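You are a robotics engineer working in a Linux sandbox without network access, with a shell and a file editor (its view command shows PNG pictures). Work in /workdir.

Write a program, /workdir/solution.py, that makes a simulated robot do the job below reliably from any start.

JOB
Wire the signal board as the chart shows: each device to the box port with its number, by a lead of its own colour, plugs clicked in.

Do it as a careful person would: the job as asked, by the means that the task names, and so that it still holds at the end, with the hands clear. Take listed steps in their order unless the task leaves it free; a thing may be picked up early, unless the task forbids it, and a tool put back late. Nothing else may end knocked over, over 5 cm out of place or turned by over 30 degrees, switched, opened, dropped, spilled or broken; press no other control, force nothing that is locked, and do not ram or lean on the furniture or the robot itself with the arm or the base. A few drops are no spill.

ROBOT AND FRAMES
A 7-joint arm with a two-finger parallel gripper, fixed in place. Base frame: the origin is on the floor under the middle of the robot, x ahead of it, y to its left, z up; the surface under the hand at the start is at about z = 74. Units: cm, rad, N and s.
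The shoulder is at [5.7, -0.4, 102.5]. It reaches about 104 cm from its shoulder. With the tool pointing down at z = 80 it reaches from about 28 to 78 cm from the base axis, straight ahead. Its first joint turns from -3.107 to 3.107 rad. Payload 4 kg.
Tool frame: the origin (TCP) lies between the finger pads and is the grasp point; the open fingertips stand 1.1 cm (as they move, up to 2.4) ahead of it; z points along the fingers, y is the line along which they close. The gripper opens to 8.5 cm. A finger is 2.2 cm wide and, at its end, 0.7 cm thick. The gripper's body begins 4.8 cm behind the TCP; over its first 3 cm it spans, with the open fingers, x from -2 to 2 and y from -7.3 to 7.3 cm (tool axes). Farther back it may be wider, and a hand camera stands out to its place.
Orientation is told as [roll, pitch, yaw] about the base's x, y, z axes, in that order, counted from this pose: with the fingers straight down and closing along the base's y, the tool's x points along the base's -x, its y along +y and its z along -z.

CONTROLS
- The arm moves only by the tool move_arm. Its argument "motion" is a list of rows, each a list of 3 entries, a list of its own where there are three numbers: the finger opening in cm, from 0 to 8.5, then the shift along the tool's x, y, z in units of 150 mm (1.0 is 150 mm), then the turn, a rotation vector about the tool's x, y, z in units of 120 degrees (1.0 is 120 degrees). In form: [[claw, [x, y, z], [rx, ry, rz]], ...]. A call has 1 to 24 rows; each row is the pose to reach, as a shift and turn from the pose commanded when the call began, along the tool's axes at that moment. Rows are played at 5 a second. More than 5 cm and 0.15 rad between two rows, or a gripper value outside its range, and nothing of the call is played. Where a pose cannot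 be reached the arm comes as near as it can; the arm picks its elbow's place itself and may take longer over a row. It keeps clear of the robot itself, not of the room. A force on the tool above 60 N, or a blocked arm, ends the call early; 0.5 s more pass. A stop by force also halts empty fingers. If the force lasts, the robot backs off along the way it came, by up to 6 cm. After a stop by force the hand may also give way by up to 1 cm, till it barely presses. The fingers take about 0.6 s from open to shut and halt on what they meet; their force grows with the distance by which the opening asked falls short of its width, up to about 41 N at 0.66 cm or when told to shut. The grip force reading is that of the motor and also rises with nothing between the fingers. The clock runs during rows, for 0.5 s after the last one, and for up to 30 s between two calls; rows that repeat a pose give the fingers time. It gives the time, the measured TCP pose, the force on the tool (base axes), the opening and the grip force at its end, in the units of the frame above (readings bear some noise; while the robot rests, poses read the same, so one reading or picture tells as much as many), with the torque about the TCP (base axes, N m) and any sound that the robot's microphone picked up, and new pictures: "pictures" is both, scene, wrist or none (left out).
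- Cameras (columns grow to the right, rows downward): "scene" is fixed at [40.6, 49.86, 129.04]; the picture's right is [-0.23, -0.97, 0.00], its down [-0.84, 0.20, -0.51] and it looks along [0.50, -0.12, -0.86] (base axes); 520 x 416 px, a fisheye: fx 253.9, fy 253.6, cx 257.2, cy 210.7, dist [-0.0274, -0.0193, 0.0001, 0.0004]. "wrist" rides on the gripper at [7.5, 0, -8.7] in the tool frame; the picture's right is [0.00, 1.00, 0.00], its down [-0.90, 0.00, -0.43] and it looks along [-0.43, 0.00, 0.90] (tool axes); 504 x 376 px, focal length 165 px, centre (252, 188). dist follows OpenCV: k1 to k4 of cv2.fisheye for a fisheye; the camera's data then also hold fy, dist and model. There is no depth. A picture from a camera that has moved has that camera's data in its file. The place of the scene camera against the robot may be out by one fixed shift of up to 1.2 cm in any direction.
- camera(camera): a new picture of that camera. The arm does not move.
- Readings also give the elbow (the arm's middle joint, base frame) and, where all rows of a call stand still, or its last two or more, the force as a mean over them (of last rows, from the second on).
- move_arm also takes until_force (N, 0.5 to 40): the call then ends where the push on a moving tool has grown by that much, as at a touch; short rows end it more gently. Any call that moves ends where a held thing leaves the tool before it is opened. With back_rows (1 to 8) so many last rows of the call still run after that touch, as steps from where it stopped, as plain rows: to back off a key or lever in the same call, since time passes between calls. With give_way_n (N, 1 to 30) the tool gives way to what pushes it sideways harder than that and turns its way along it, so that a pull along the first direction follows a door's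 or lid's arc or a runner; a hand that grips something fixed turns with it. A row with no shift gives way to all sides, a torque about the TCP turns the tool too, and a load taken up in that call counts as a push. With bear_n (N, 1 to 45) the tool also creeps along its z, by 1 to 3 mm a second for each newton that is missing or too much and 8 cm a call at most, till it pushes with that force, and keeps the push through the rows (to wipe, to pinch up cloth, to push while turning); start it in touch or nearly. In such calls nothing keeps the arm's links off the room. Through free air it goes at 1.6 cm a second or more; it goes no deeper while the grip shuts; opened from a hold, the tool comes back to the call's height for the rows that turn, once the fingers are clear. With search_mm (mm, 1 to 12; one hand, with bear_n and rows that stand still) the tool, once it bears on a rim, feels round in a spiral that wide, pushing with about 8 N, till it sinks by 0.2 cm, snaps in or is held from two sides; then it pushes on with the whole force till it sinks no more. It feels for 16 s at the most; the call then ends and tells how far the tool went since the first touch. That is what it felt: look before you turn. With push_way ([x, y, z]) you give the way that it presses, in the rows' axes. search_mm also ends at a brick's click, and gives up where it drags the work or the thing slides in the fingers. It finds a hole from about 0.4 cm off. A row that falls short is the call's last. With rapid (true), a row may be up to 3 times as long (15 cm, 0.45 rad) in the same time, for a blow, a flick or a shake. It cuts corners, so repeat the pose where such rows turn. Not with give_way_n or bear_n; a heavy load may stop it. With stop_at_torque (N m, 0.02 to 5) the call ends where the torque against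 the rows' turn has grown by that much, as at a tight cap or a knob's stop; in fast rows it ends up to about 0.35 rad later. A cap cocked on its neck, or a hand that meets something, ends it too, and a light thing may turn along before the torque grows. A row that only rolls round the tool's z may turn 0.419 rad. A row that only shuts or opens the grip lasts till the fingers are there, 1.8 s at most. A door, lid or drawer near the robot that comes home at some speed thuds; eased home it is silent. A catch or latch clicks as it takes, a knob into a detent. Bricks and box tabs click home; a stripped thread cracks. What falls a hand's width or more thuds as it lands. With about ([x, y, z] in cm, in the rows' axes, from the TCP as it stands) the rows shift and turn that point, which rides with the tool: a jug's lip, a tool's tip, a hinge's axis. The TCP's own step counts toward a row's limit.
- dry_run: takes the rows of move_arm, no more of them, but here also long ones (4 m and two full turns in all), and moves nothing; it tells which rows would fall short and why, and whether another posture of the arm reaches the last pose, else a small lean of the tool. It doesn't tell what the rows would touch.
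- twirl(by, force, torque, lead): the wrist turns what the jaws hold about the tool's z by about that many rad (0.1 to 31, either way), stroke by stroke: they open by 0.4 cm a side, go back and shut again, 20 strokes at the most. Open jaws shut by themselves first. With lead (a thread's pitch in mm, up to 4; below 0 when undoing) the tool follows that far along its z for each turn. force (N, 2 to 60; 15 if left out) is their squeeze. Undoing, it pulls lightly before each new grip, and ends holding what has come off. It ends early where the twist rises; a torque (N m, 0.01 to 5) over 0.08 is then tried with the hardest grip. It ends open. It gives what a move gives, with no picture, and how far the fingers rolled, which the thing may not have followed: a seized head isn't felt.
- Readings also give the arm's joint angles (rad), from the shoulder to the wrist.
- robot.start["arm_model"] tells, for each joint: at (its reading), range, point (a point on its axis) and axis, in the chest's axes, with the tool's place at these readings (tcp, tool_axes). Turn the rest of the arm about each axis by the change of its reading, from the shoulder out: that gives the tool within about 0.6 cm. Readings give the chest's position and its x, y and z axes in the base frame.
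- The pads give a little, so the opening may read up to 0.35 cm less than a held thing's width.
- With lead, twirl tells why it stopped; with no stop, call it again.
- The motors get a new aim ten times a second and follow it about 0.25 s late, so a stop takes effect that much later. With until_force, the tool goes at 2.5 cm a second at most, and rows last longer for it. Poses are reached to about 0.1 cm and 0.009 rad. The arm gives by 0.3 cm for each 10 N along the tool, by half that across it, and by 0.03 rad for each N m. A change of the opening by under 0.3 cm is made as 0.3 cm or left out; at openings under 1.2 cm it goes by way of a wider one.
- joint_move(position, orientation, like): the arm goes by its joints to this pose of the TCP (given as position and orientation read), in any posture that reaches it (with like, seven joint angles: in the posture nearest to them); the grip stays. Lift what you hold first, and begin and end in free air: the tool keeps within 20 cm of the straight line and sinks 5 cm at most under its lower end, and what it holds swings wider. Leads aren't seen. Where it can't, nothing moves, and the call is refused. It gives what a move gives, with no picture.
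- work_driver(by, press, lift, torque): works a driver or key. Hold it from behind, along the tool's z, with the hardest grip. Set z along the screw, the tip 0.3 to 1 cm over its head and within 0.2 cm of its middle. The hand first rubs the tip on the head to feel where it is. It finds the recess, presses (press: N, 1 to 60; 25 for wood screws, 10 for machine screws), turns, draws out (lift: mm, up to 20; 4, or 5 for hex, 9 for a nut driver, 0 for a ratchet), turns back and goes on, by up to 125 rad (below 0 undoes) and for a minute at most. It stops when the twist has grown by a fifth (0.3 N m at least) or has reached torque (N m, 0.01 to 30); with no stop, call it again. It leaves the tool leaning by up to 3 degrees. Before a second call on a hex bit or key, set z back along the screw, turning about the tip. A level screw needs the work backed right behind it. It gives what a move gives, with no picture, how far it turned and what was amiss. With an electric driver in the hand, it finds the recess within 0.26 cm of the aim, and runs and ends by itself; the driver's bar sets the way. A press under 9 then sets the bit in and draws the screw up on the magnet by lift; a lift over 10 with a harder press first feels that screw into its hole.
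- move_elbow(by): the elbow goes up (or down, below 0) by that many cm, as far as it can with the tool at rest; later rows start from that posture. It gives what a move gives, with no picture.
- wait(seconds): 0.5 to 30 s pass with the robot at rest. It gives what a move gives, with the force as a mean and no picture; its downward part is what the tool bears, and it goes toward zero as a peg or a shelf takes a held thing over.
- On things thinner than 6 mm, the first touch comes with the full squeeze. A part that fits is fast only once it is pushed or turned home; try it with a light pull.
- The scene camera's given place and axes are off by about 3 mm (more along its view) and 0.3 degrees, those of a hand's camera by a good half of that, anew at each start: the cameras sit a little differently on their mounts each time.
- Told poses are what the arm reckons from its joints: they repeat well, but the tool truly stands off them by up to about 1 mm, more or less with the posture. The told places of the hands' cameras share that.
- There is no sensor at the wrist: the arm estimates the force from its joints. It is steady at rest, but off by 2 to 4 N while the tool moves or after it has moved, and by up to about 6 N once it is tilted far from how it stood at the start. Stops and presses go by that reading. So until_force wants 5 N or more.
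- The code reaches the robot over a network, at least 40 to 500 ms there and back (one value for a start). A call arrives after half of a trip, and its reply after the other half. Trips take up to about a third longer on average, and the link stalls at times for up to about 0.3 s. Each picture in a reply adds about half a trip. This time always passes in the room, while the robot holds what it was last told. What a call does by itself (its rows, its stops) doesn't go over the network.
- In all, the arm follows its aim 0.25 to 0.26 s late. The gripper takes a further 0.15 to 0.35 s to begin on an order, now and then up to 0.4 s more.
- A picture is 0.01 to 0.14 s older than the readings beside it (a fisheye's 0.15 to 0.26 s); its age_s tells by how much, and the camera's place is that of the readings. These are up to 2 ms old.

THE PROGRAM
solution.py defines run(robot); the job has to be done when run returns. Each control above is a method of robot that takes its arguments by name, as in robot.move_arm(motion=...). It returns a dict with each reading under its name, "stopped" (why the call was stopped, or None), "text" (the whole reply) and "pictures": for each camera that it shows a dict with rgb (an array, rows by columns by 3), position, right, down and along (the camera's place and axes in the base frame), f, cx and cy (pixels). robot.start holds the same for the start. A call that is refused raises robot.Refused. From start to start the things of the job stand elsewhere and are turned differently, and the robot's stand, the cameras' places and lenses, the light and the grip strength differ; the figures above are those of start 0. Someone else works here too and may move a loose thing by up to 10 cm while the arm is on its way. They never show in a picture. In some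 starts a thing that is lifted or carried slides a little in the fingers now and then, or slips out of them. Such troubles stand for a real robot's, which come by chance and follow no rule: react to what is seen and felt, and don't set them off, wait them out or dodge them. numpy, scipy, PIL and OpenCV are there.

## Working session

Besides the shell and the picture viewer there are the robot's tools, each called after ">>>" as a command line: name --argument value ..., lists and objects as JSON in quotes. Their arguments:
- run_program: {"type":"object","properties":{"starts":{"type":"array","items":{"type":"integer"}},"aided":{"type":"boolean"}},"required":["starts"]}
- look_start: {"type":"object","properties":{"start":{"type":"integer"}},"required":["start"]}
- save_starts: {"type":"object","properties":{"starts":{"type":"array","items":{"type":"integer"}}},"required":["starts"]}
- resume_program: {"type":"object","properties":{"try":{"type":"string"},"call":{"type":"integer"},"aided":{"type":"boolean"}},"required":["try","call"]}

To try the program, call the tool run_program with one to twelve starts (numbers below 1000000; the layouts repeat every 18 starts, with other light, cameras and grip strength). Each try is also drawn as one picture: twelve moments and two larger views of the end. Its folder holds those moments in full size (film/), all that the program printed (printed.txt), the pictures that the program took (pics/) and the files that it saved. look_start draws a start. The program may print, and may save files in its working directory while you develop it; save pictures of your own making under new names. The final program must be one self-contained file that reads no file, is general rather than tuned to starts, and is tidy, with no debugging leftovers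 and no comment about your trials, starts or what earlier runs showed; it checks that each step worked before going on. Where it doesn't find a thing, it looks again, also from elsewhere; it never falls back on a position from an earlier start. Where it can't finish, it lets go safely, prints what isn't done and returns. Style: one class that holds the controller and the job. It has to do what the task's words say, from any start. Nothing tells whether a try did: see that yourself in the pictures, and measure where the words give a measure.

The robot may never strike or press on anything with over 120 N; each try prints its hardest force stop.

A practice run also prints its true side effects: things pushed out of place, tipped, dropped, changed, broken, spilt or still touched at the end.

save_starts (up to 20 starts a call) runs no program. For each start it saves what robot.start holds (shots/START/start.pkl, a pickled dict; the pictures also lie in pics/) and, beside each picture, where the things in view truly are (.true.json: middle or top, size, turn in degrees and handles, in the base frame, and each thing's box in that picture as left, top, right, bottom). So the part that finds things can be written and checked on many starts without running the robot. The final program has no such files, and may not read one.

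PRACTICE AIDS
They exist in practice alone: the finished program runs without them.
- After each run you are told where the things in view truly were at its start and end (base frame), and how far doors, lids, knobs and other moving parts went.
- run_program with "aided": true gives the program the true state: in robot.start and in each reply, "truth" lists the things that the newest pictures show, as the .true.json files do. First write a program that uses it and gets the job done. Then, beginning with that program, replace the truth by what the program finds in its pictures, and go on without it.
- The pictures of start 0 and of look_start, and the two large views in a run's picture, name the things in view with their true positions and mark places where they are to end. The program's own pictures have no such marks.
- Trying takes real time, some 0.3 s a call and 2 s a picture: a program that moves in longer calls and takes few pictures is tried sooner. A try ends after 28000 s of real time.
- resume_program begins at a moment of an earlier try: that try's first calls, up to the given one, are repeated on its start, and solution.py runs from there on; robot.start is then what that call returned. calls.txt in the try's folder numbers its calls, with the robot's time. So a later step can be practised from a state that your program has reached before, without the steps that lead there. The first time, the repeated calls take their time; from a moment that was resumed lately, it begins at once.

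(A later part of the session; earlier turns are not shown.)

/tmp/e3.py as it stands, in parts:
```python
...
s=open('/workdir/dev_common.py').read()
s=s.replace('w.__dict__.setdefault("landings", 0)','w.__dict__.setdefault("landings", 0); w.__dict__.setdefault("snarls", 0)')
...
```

View /workdir/runs/075_start106/film.png

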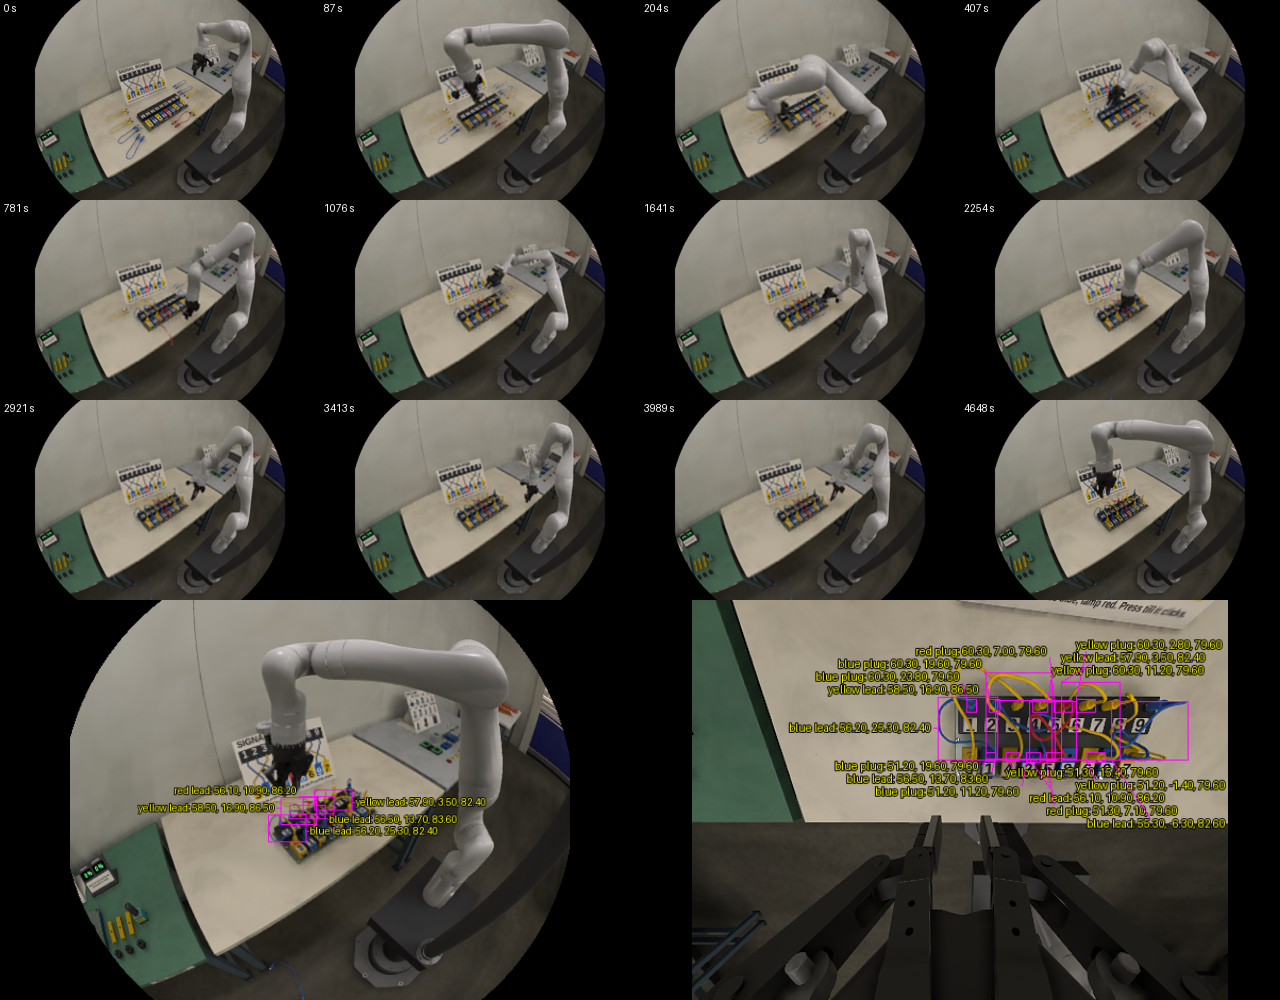

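```bash
cd /workdir; ls runs/075_start106 runs/075_start106/film; ls runs/075_start106/pics | wc -l; head -5 runs/075_start106/calls.txt; grep -n -i "thud\|left the tool\|pop" runs/075_start106/calls.txt | head -30
```

```text
runs/075_start106:
calls.txt
film
film.png
pics
printed.txt
solution.py

runs/075_start106/film:
00_0s.png
01_87s.png
02_204s.png
03_407s.png
04_781s.png
05_1076s.png
06_1641s.png
07_2254s.png
08_2921s.png
09_3413s.png
10_3989s.png
11_4648s.png
1890
1 8.8 s joint_move
2 11.0 s move_arm
3 12.8 s move_arm
4 12.9 s camera
5 17.3 s move_arm
```

```bash
cd /workdir; ls runs/075_start106/pics | head -8; awk '$2>1450 && $2<2000' runs/075_start106/calls.txt | awk '{printf "%s:%s:%s ", $1,$2,substr($4,1,1)}' | fold -w 220; cat sheet.py | head -40; cat runs/075_start106/pics/004_wrist.json
```

```text
000_scene.json
000_scene.png
000_wrist.json
000_wrist.png
005_wrist.json
005_wrist.png
008_wrist.json
008_wrist.png
705:1450.3:m 706:1455.5:m 707:1457.0:m 708:1459.4:m 709:1460.8:m 710:1462.8:m 711:1463.8:m 712:1466.0:m 713:1466.8:m 714:1468.2:m 715:1469.6:m 716:1470.8:m 717:1471.8:m 718:1473.4:m 719:1474.6:m 720:1480.3:m 721:1485.8:m
 722:1490.7:m 723:1490.8:c 724:1495.2:m 725:1495.3:c 726:1497.0:m 727:1497.1:c 728:1502.0:m 729:1503.5:m 730:1505.1:m 731:1506.9:m 732:1508.1:m 733:1512.2:m 734:1514.2:m 735:1515.8:m 736:1517.4:m 737:1518.8:m 738:1523.2:
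m 739:1523.3:c 740:1525.9:m 741:1526.0:c 742:1527.9:m 743:1528.0:c 744:1532.8:m 745:1534.2:m 746:1535.8:m 747:1538.0:m 748:1538.8:m 749:1540.2:m 750:1541.6:m 751:1546.3:m 752:1551.1:m 753:1554.7:w 754:1554.8:c 755:1558.9
:m 756:1559.0:c 757:1562.0:m 758:1565.4:m 759:1569.2:m 760:1570.7:m 761:1573.4:m 762:1574.6:m 763:1577.0:m 764:1578.5:m 765:1579.9:m 766:1580.9:m 767:1583.9:m 768:1584.9:m 769:1586.5:m 770:1587.7:m 771:1588.8:m 772:1592.
8:m 773:1597.5:m 774:1597.6:c 775:1599.5:m 776:1599.6:c 777:1606.3:m 778:1607.7:m 779:1609.5:m 780:1611.3:m 781:1612.5:m 782:1618.0:m 783:1621.7:w 784:1621.8:c 785:1626.1:m 786:1629.6:m 787:1633.4:m 788:1634.8:m 789:1637
.3:m 790:1638.5:m 791:1641.0:m 792:1642.5:m 793:1643.8:m 794:1644.8:m 795:1646.2:m 796:1647.5:m 797:1648.5:m 798:1653.9:m 799:1659.8:m 800:1659.9:c 801:1661.8:m 802:1661.9:c 803:1666.5:m 804:1666.6:c 805:1668.6:m 806:166
8.7:c 807:1675.6:m 808:1675.7:c 809:1677.9:m 810:1678.0:c 811:1685.4:m 812:1686.8:m 813:1688.6:m 814:1690.8:m 815:1692.0:m 816:1696.7:m 817:1700.3:w 818:1700.4:c 819:1704.5:m 820:1708.0:m 821:1711.8:m 822:1713.2:m 823:17
15.1:m 824:1716.5:m 825:1719.0:m 826:1720.2:m 827:1721.8:m 828:1722.8:m 829:1724.6:m 830:1725.6:m 831:1727.5:m 832:1728.5:m 833:1730.3:m 834:1731.3:m 835:1733.3:m 836:1734.3:m 837:1736.0:m 838:1737.0:m 839:1738.8:m 840:1
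739.8:m 841:1741.8:m 842:1743.0:m 843:1744.7:m 844:1745.7:m 845:1747.7:m 846:1748.7:m 847:1750.5:m 848:1751.8:m 849:1754.5:m 850:1755.7:m 851:1759.1:m 852:1760.5:m 853:1761.7:m 854:1762.7:m 855:1764.1:m 856:1765.3:m 857:
1767.9:m 858:1768.9:m 859:1772.7:m 860:1775.8:m 861:1775.9:c 862:1777.8:m 863:1777.9:c 864:1779.8:m 865:1779.9:c 866:1781.8:m 867:1781.9:c 868:1783.8:m 869:1783.9:c 870:1785.8:m 871:1785.9:c 872:1791.9:m 873:1793.3:m 874
:1794.9:m 875:1796.5:m 876:1797.9:m 877:1799.1:m 878:1800.1:m 879:1803.1:m 880:1804.1:m 881:1805.3:m 882:1806.9:m 883:1808.1:m 884:1809.1:m 885:1814.5:m 886:1820.4:m 887:1820.5:c 888:1822.4:m 889:1822.5:c 890:1827.8:m 89
1:1827.8:c 892:1829.8:m 893:1829.9:c 894:1836.0:m 895:1837.5:m 896:1839.2:m 897:1841.1:m 898:1842.3:m 899:1845.7:m 900:1846.9:m 901:1848.5:m 902:1850.1:m 903:1851.5:m 904:1855.6:m 905:1855.7:c 906:1857.6:m 907:1857.7:c 9
08:1862.4:m 909:1863.8:m 910:1865.4:m 911:1867.0:m 912:1868.2:m 913:1870.4:m 914:1873.5:m 915:1874.7:m 916:1876.3:m 917:1877.9:m 918:1879.3:m 919:1883.4:m 920:1883.5:c 921:1885.3:m 922:1885.4:c 923:1889.4:m 924:1890.8:m 
925:1893.0:m 926:1895.5:m 927:1896.7:m 928:1902.3:m 929:1903.1:m 930:1904.5:m 931:1907.3:m 932:1908.5:m 933:1909.9:m 934:1915.7:m 935:1920.7:m 936:1921.9:m 937:1923.5:m 938:1925.1:m 939:1926.5:m 940:1930.8:m 941:1930.9:c
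 942:1932.7:m 943:1932.8:c 944:1937.2:m 945:1937.3:c 946:1939.1:m 947:1939.2:c 948:1944.7:m 949:1946.1:m 950:1947.9:m 951:1949.5:m 952:1950.8:m 953:1955.2:m 954:1960.0:m 955:1961.4:m 956:1963.8:m 957:1965.0:m 958:1968.0:
m 959:1969.4:m 960:1970.8:m 961:1971.8:m 962:1972.8:m 963:1974.2:m 964:1975.4:m 965:1981.2:m 966:1986.6:m 967:1991.8:m 968:1991.9:c 969:1994.5:m 970:1994.6:c 971:1996.9:m 972:1997.0:c import sys,cv2,numpy as np,glob,os
d=sorted(glob.glob('runs/*'+sys.argv[1]+'*'))[-1] if sys.argv[1]!='last' else sorted(glob.glob('runs/*'))[-1]
s=float(sys.argv[2]);cols=int(sys.argv[3]);tags=sys.argv[4:]
fs=[f for f in sorted(glob.glob(d+'/pics/*.png')) if not tags]
for t in tags: fs+=sorted(glob.glob(d+'/pics/*'+t+'*.png'))
ims=[]
H=416 if any('scene' in f for f in fs) else 376; W=520 if H==416 else 504
for f in fs:
    im=cv2.imread(f); im=cv2.copyMakeBorder(im,0,H-im.shape[0],0,W-im.shape[1],cv2.BORDER_CONSTANT)
    im=cv2.resize(im,None,fx=s,fy=s,interpolation=cv2.INTER_CUBIC)
    cv2.putText(im,os.path.basename(f)[:-4],(5,20),0,0.7,(255,0,255),2);ims.append(im)
while len(ims)%cols: ims.append(ims[0]*0)
cv2.imwrite('v/s.png',np.vstack([np.hstack(ims[i:i+cols]) for i in range(0,len(ims),cols)]))cat: runs/075_start106/pics/004_wrist.json: No such file or directory
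```

```bash
cd /workdir; cat > ps.py <<'P'
import sys,cv2,numpy as np,glob,os
d='runs/'+sys.argv[1]; lo,hi=int(sys.argv[2]),int(sys.argv[3]); s=float(sys.argv[4]); cols=int(sys.argv[5]); every=int(sys.argv[6]) if len(sys.argv)>6 else 1
fs=sorted([(int(os.path.basename(f).split('_')[0]),f) for f in glob.glob(d+'/pics/*_wrist.png')])
fs=[(n,f) for n,f in fs if lo<=n<=hi][::every]
ims=[]
for n,f in fs:
    im=cv2.imread(f)[:260]
    im=cv2.resize(im,None,fx=s,fy=s,interpolation=cv2.INTER_AREA)
    cv2.putText(im,str(n),(5,16),0,0.55,(255,0,255),2);ims.append(im)
while len(ims)%cols: ims.append(ims[0]*0)
cv2.imwrite('v/s.png',np.vstack([np.hstack(ims[i:i+cols]) for i in range(0,len(ims),cols)]))
print(len(fs))
P
python3 ps.py 075_start106 720 1000 0.62 5; ls runs/075_start106/pics | grep png | sort -n | awk -F_ '{printf "%s ",$1}' | cut -c1-1500
```

```text
36
000 000 005 008 011 013 016 018 026 028 031 033 036 038 053 073 076 078 080 083 085 087 089 092 094 096 098 101 103 105 107 110 112 114 116 126 145 147 149 151 175 177 179 181 183 185 198 215 217 241 243 246 258 275 277 303 305 307 320 322 324 336 353 355 377 380 382 393 411 413 415 417 419 421 424 426 428 430 432 434 436 438 446 462 464 490 492 495 507 509 511 523 553 555 579 581 583 593 611 613 615 617 619 621 623 625 627 629 631 633 635 637 640 642 644 646 648 650 658 673 675 698 700 702 714 737 739 754 756 783 785 787 799 801 803 814 817 835 837 845 862 864 866 868 870 872 880 924 926 928 930 932 934 951 953 955 957 969 971 984 986 1006 1008 1010 1012 1033 1035 1037 1040 1043 1045 1047 1049 1051 1054 1056 1058 1060 1062 1064 1066 1068 1070 1072 1074 1076 1089 1091 1103 1105 1107 1109 1111 1113 1115 1117 1119 1129 1133 1135 1137 1150 1152 1154 1156 1158 1160 1162 1164 1166 1168 1170 1172 1174 1176 1178 1180 1182 1184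 1186 1188 1191 1193 1195 1197 1199 1201 1203 1205 1207 1209 1211 1213 1215 1217 1219 1221 1223 1225 1227 1229 1231 1233 1235 1237 1239 1241 1243 1245 1249 1251 1253 1255 1257 1259 1261 1264 1266 1268 1270 1272 1274 1276 1278 1280 1282 1284 1286 1288 1290 1292 1294 1296 1298 1300 1304 1306 1308 1310 1312 1314 1316 1318 1320 1322 1324 1326 1328 1330 1332 1334 1336 1338 1340 1342 1344 1346 1349 1351 1353 1355 1359 1361 1363 1365 1367 1369 1371 1373 1375 1377 1379 1381 1383 1385 1387 1389 1391 1393 1395 1397 1399 1401 1403 1405 1407 1409 1413 1415 1417 1419 1421 1
```

View /workdir/v/s.png

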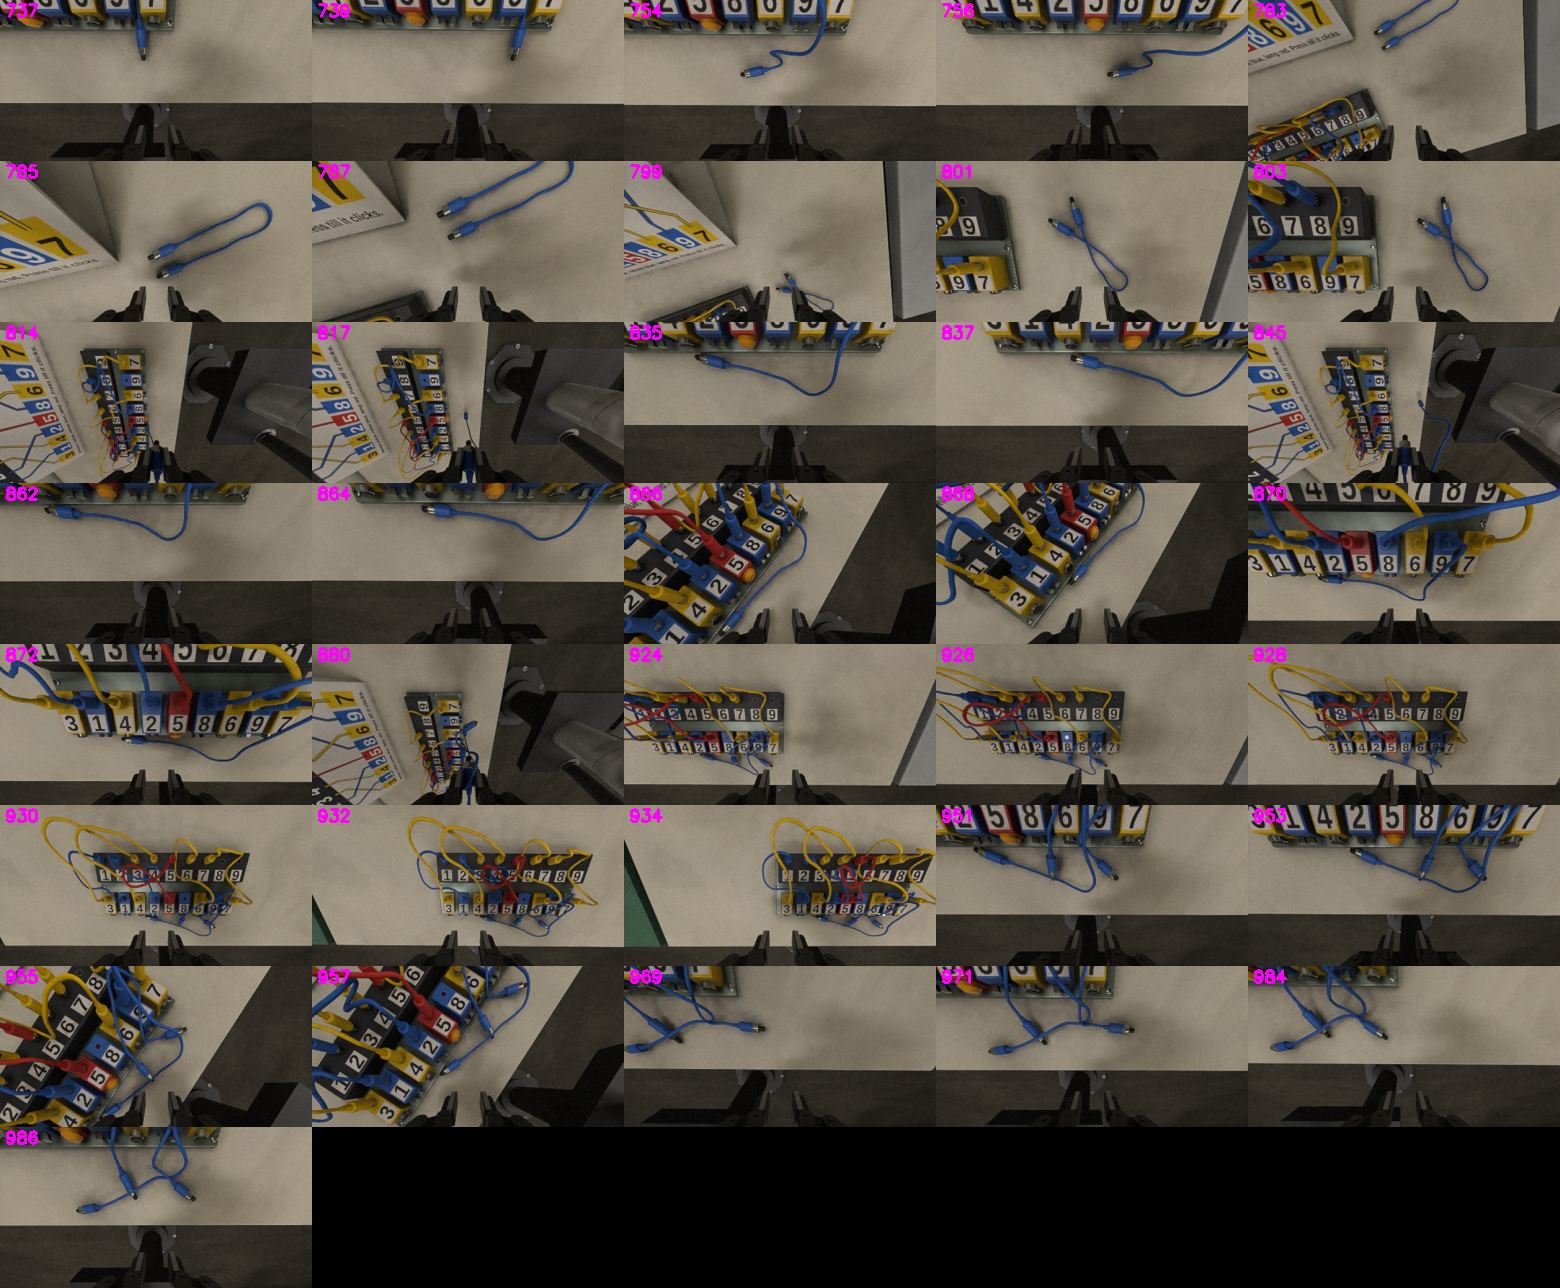

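```bash
cd /workdir; python3 ps.py 075_start106 984 1165 0.62 5
```

```text
50
```

View /workdir/v/s.png

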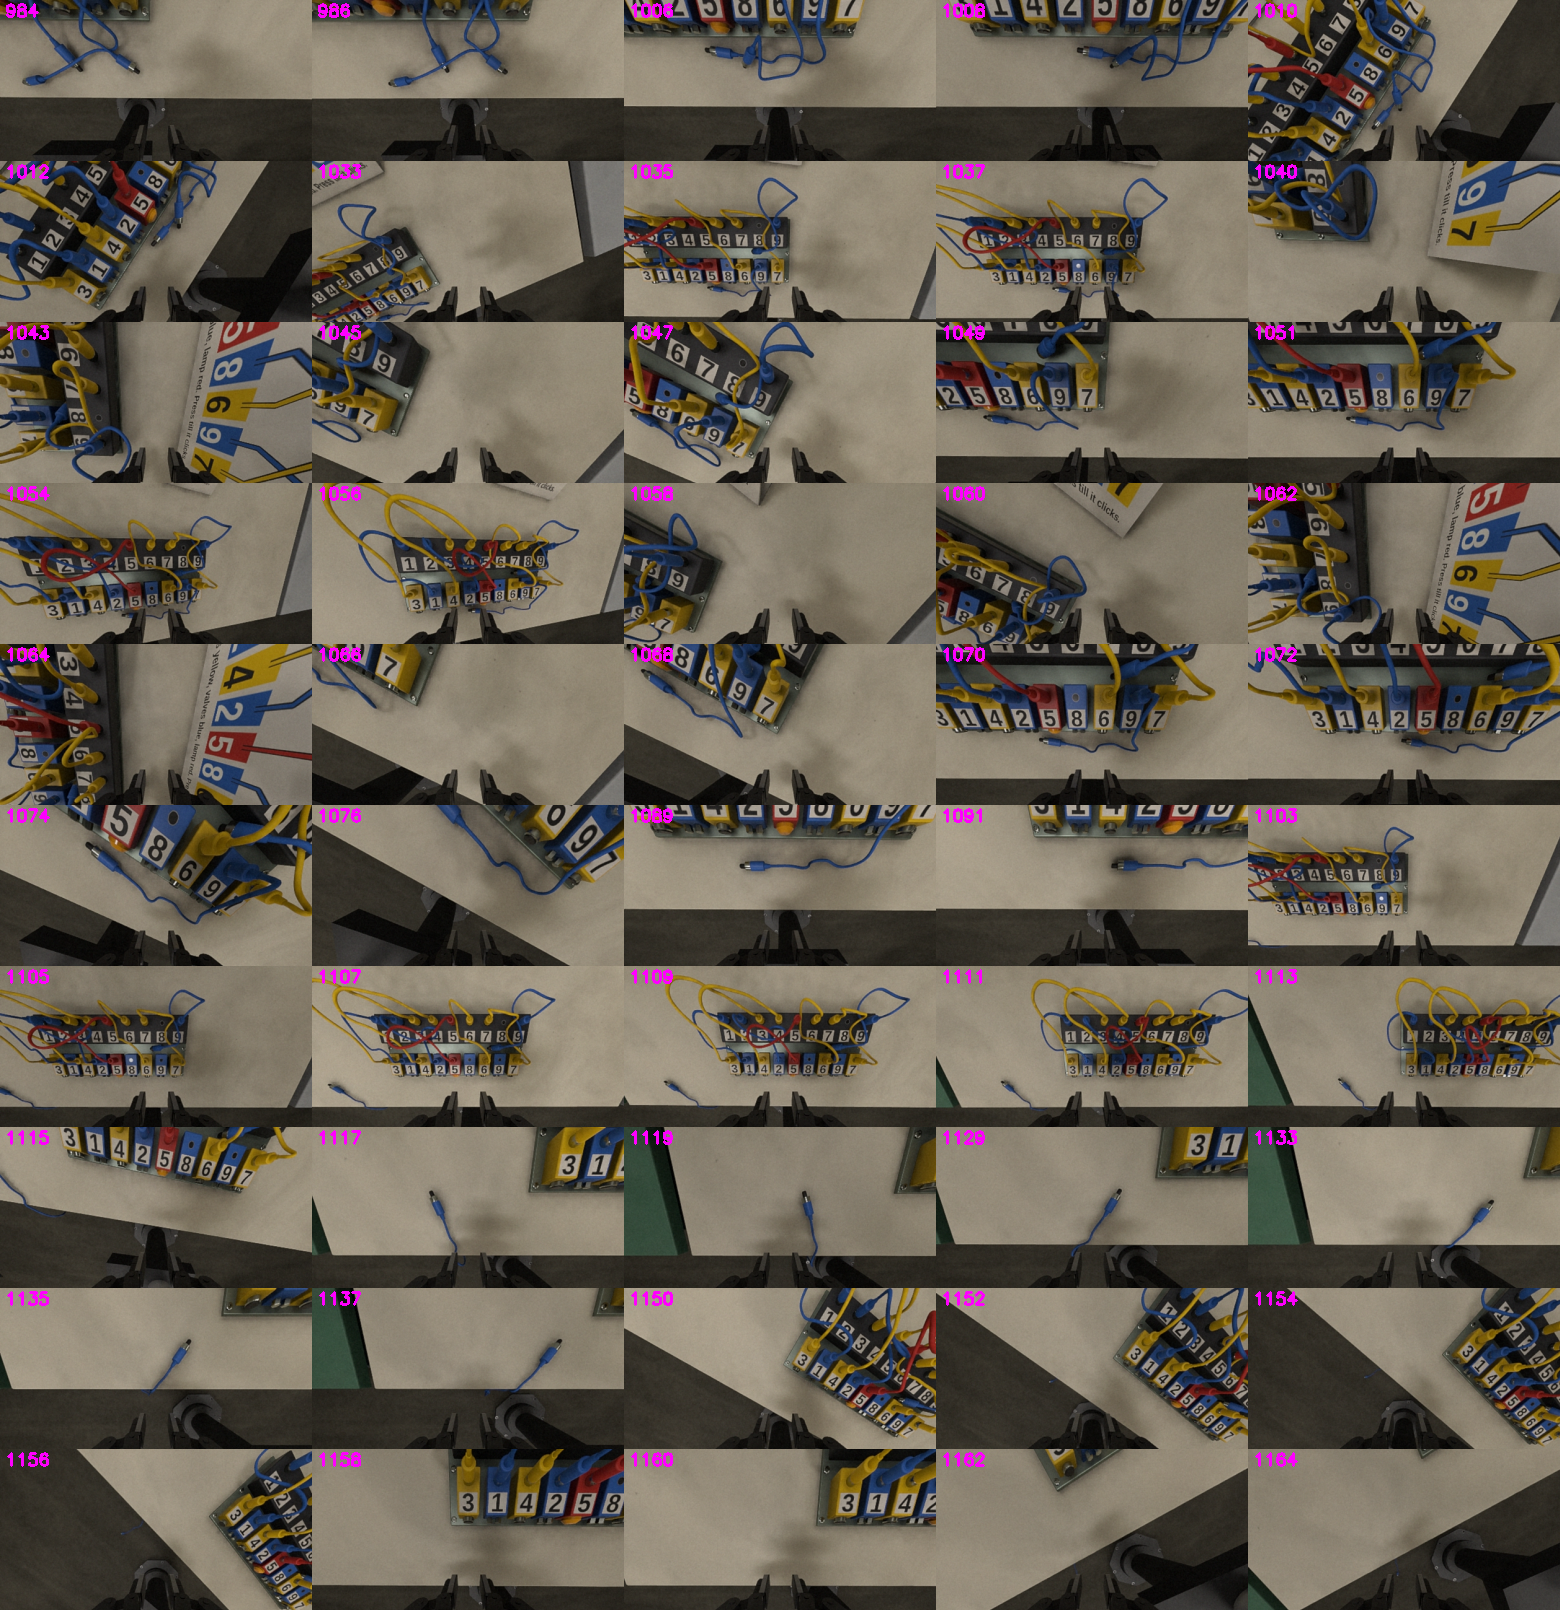

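```bash
cd /workdir; cat zs.py; python3 zs.py 074 2>&1 | head -30; python3 - <<'P'
import glob,os,cv2,numpy as np
rows=[]
for s in range(96,108):
    d='runs/075_start%d'%s
    fs=sorted([(int(os.path.basename(f).split('_')[0]),f) for f in glob.glob(d+'/pics/*_wrist.png')])
    print(s,[n for n,f in fs[-8:]], open(d+'/calls.txt').read().strip().splitlines()[-1])
P
```

```text
from off import *
# zs.py run: first time each seated plug is seen raised
for d in sorted(glob.glob('runs/%s_start*'%sys.argv[1]),key=lambda d:int(d.split('start')[1])):
    j,shots,D=load(d[5:]); last={}; out=[]
    for k,s in enumerate(shots):
        for t in s.truth or []:
            if 'plug' not in t['name']: continue
            b=j.to_board(np.array(t['centre']))
            for row in('device','port'):
                for n in range(9):
                    if length((b-j.socket_local((row,n)))[:2])<0.4 and 1.3<b[2]<2.3:
                        z=t['centre'][2]; key=row[0]+str(n)
                        if key in last and abs(z-last[key][0])>0.06 or key not in last and z>79.68: out.append('%s %.2f(#%s->#%d t%d)'%(key,z,last.get(key,(0,'-'))[1],k,s.time))
                        last[key]=(z,k)
    print(d[5:],' '.join(out))
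074_start84 
074_start85 
074_start86 
074_start87 
074_start88 
074_start89 p0 79.70(#-->#22 t502)
074_start90 
074_start91 
074_start92 
074_start93 
074_start94 
074_start95 
96 [719, 721, 742, 744, 747, 749, 751, 753] 692 1439.4 s move_arm
97 [949, 951, 975, 977, 979, 982, 984, 986] 919 2095.5 s move_arm
98 [1329, 1331, 1354, 1356, 1358, 1360, 1362, 1364] 1291 2960.4 s move_arm
99 [1045, 1047, 1071, 1073, 1075, 1077, 1079, 1081] 1014 2092.9 s move_arm
100 [804, 806, 827, 829, 831, 833, 835, 837] 773 1762.1 s move_arm
101 [1155, 1157, 1184, 1186, 1188, 1190, 1192, 1194] 1124 2318.2 s move_arm
102 [805, 807, 827, 829, 831, 833, 835, 837] 776 1620.5 s move_arm
103 [681, 683, 705, 707, 709, 711, 713, 715] 654 1562.0 s move_arm
104 [882, 884, 909, 911, 913, 915, 917, 919] 855 1828.5 s move_arm
105 [763, 765, 791, 793, 795, 797, 799, 801] 738 1679.7 s move_arm
106 [2709, 2711, 2715, 2717, 2719, 2721, 2723, 2725] 2645 4648.2 s move_arm
107 [752, 754, 774, 776, 778, 780, 782, 784] 723 1585.4 s move_arm
```

```bash
cd /workdir; cat > endv.py <<'P'
import glob,os,cv2,numpy as np,sys,json
run=sys.argv[1]; starts=[int(a) for a in sys.argv[2:]]
rows=[]
for s in starts:
    d='runs/%s_start%d'%(run,s)
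    fs=sorted([(int(os.path.basename(f).split('_')[0]),f) for f in glob.glob(d+'/pics/*_wrist.png')])[-6:]
    ims=[]
    for n,f in (fs[1],fs[4]):
        im=cv2.imread(f)[60:230,80:430]
        im=cv2.resize(im,None,fx=2.2,fy=2.2,interpolation=cv2.INTER_CUBIC)
        cv2.putText(im,'%d #%d'%(s,n),(5,22),0,0.8,(255,0,255),2); ims.append(im)
    rows.append(np.hstack(ims))
cv2.imwrite('v/e%d.png'%starts[0],np.vstack(rows))
P
python3 endv.py 075 96 97 98 99; python3 endv.py 075 100 101 102 103; python3 endv.py 075 104 105 107; grep -n "'centre'\|middle" dev_common.py | head; ls shots | head -3; cat shots/0/pics/*.true.json 2>/dev/null | head -c 900
```

```text
0
1
10
{"time_s": 0.0, "things": [{"name": "yellow lead", "centre": [69.1, 34.3, 74.3], "corners": [[68.1, 26.8, 74.7], [71.5, 27.1, 74.7], [69.6, 40.9, 74.2], [66.9, 40.4, 74.2]], "top_z": 74.7, "box": [265, 197, 323, 227]}, {"name": "yellow plug", "centre": [68.3, 24.2, 74.8], "size": [1.6, 1.6, 5.3], "yaw": 111.0, "tilt": 90, "foot_top_z": [74.0, 75.6], "box": [322, 201, 340, 211]}, {"name": "yellow plug", "centre": [71.7, 24.6, 74.8], "size": [1.6, 1.6, 5.3], "yaw": 153.0, "tilt": 90, "foot_top_z": [74.0, 75.6], "box": [316, 192, 334, 200]}, {"name": "blue lead", "centre": [43.0, 41.1, 74.3], "corners": [[42.2, 33.6, 74.7], [46.0, 46.3, 74.2], [43.3, 47.0, 74.2], [39.0, 34.7, 74.7]], "top_z": 74.7, "box": [265, 310, 333, 338]}, {"name": "blue plug", "centre": [38.2, 32.3, 74.8], "size": [1.6, 1.6, 5.3], "yaw": 28.0, "tilt": 90, "foot_top_z": [74.0, 75.6], "box": [330, 327, 356, 338]}, {"nam
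```

View /workdir/v/e96.png

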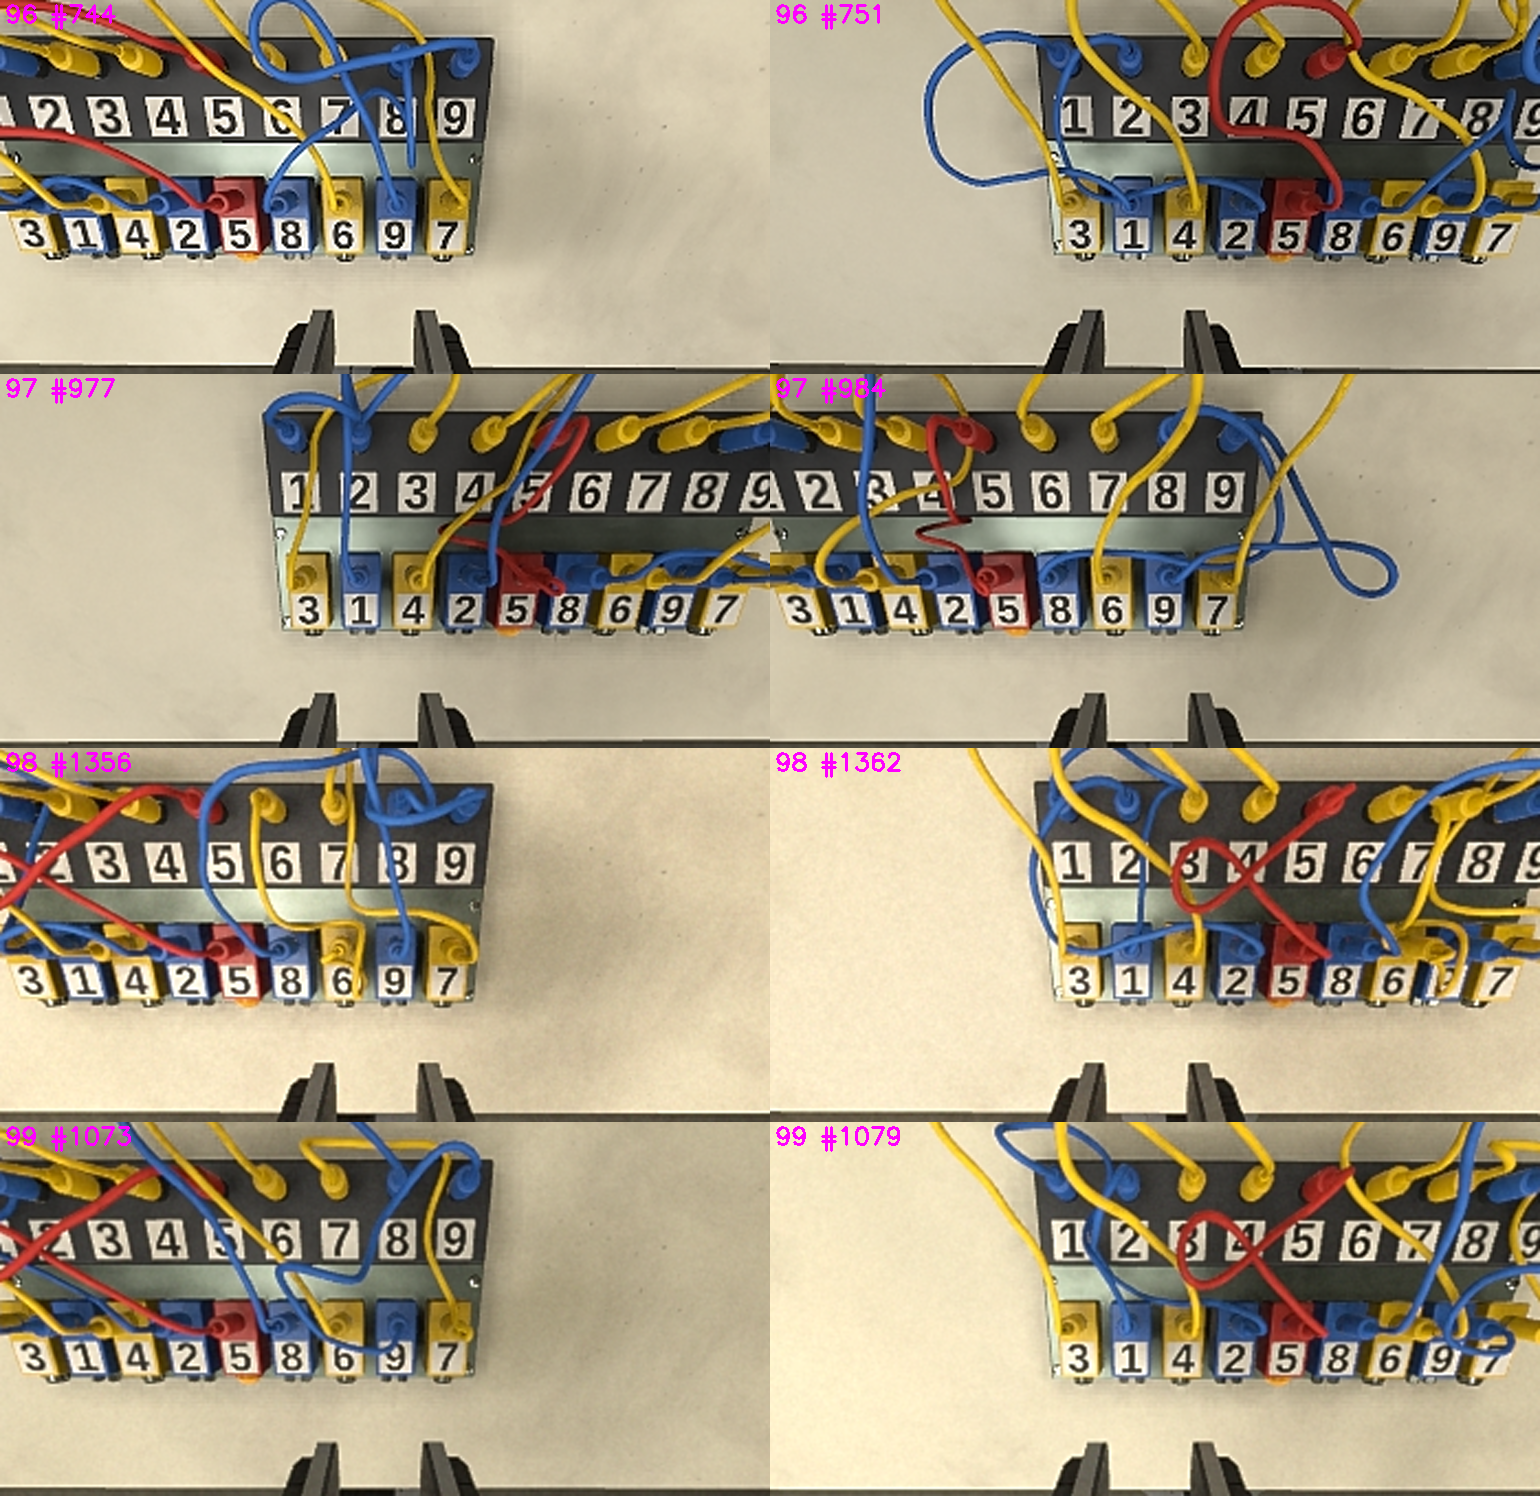

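View /workdir/v/e100.png

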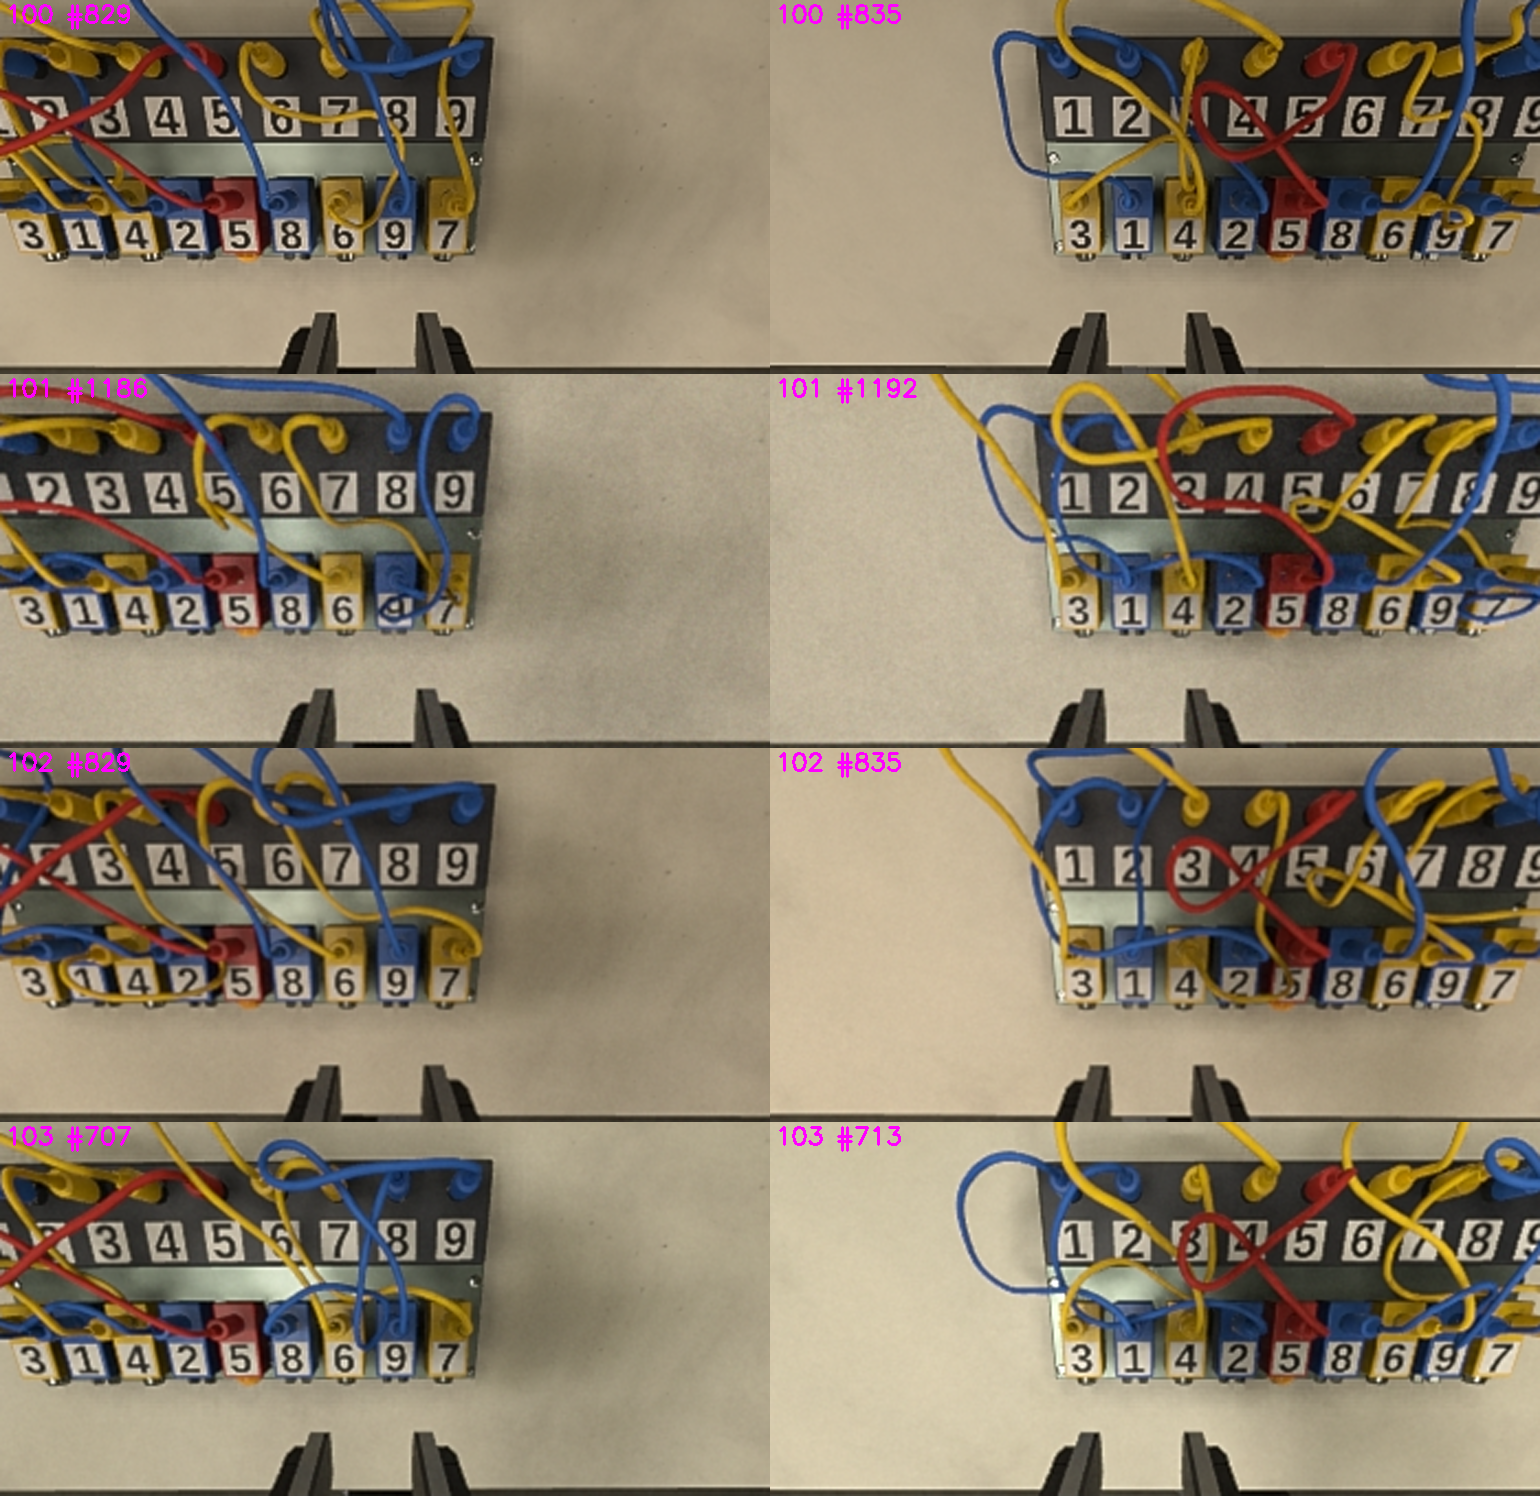

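View /workdir/v/e104.png

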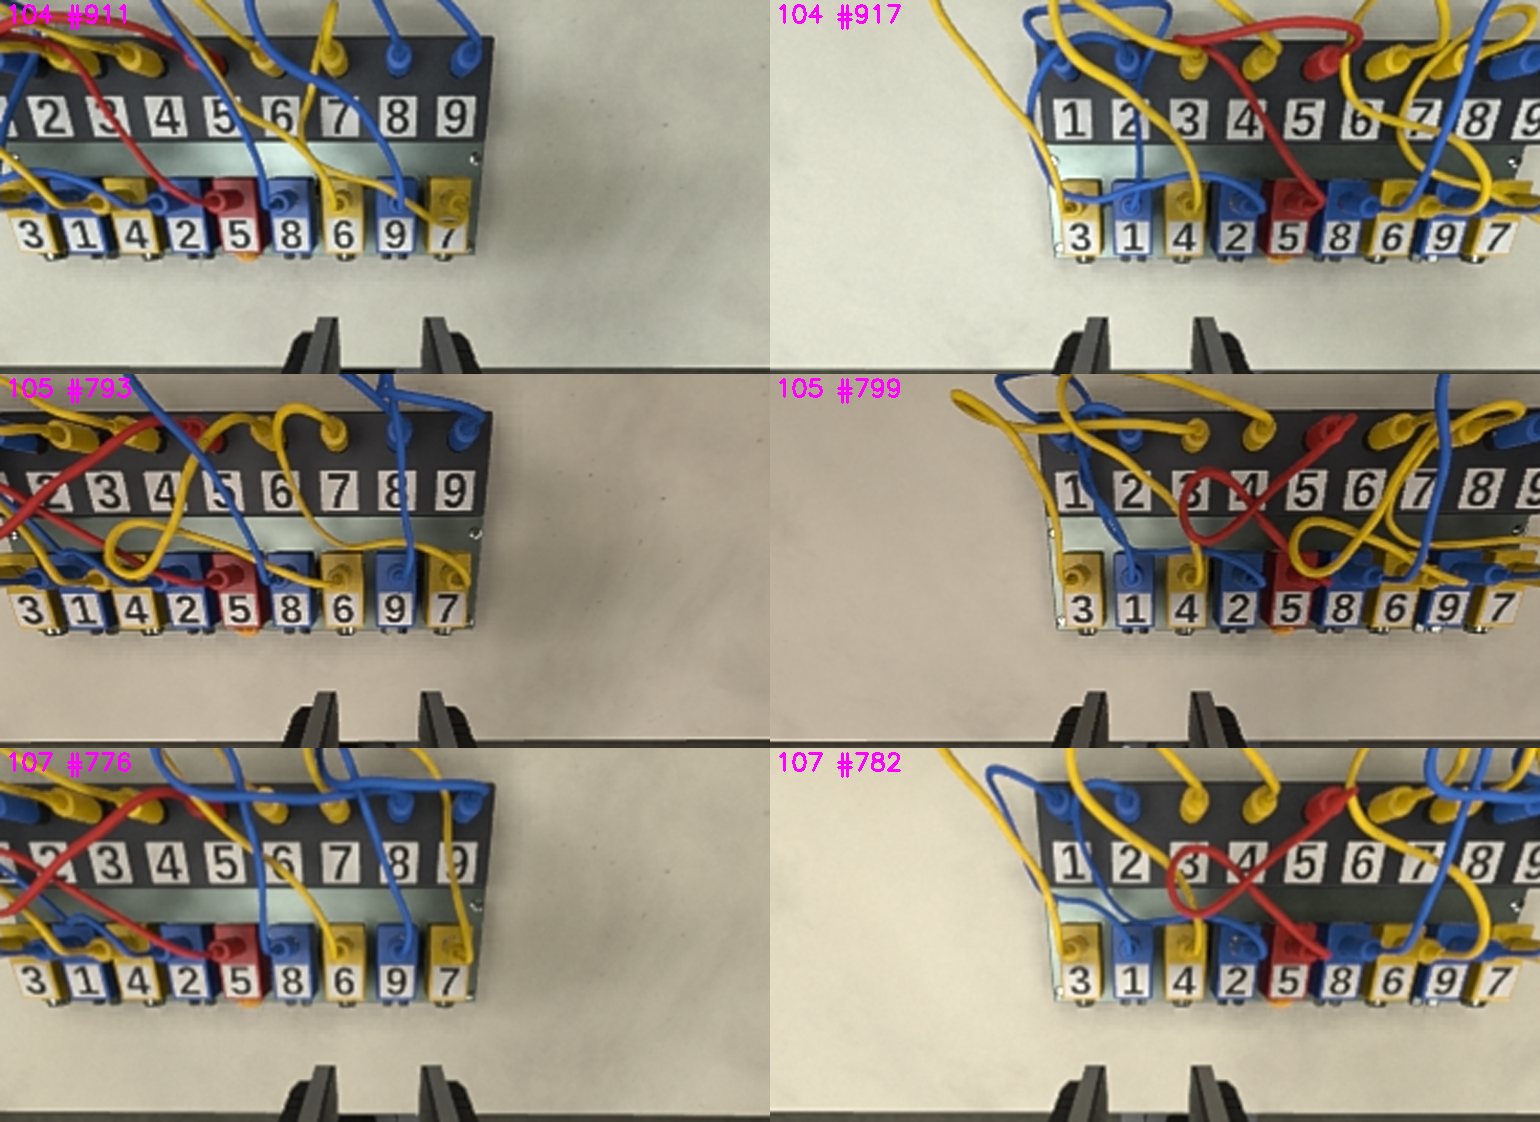

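```bash
cd /workdir; python3 - <<'P'
import cv2,numpy as np
ims=[]
for n in (909,911,913,915):
    im=cv2.imread('runs/075_start104/pics/%03d_wrist.png'%n)[0:200,60:400]
    ims.append(cv2.resize(im,None,fx=2.4,fy=2.4,interpolation=cv2.INTER_CUBIC))
cv2.imwrite('v/e.png',np.vstack([np.hstack(ims[:2]),np.hstack(ims[2:])]))
P
python3 ps.py 075_start104 560 890 0.62 5
```

```text
40
```

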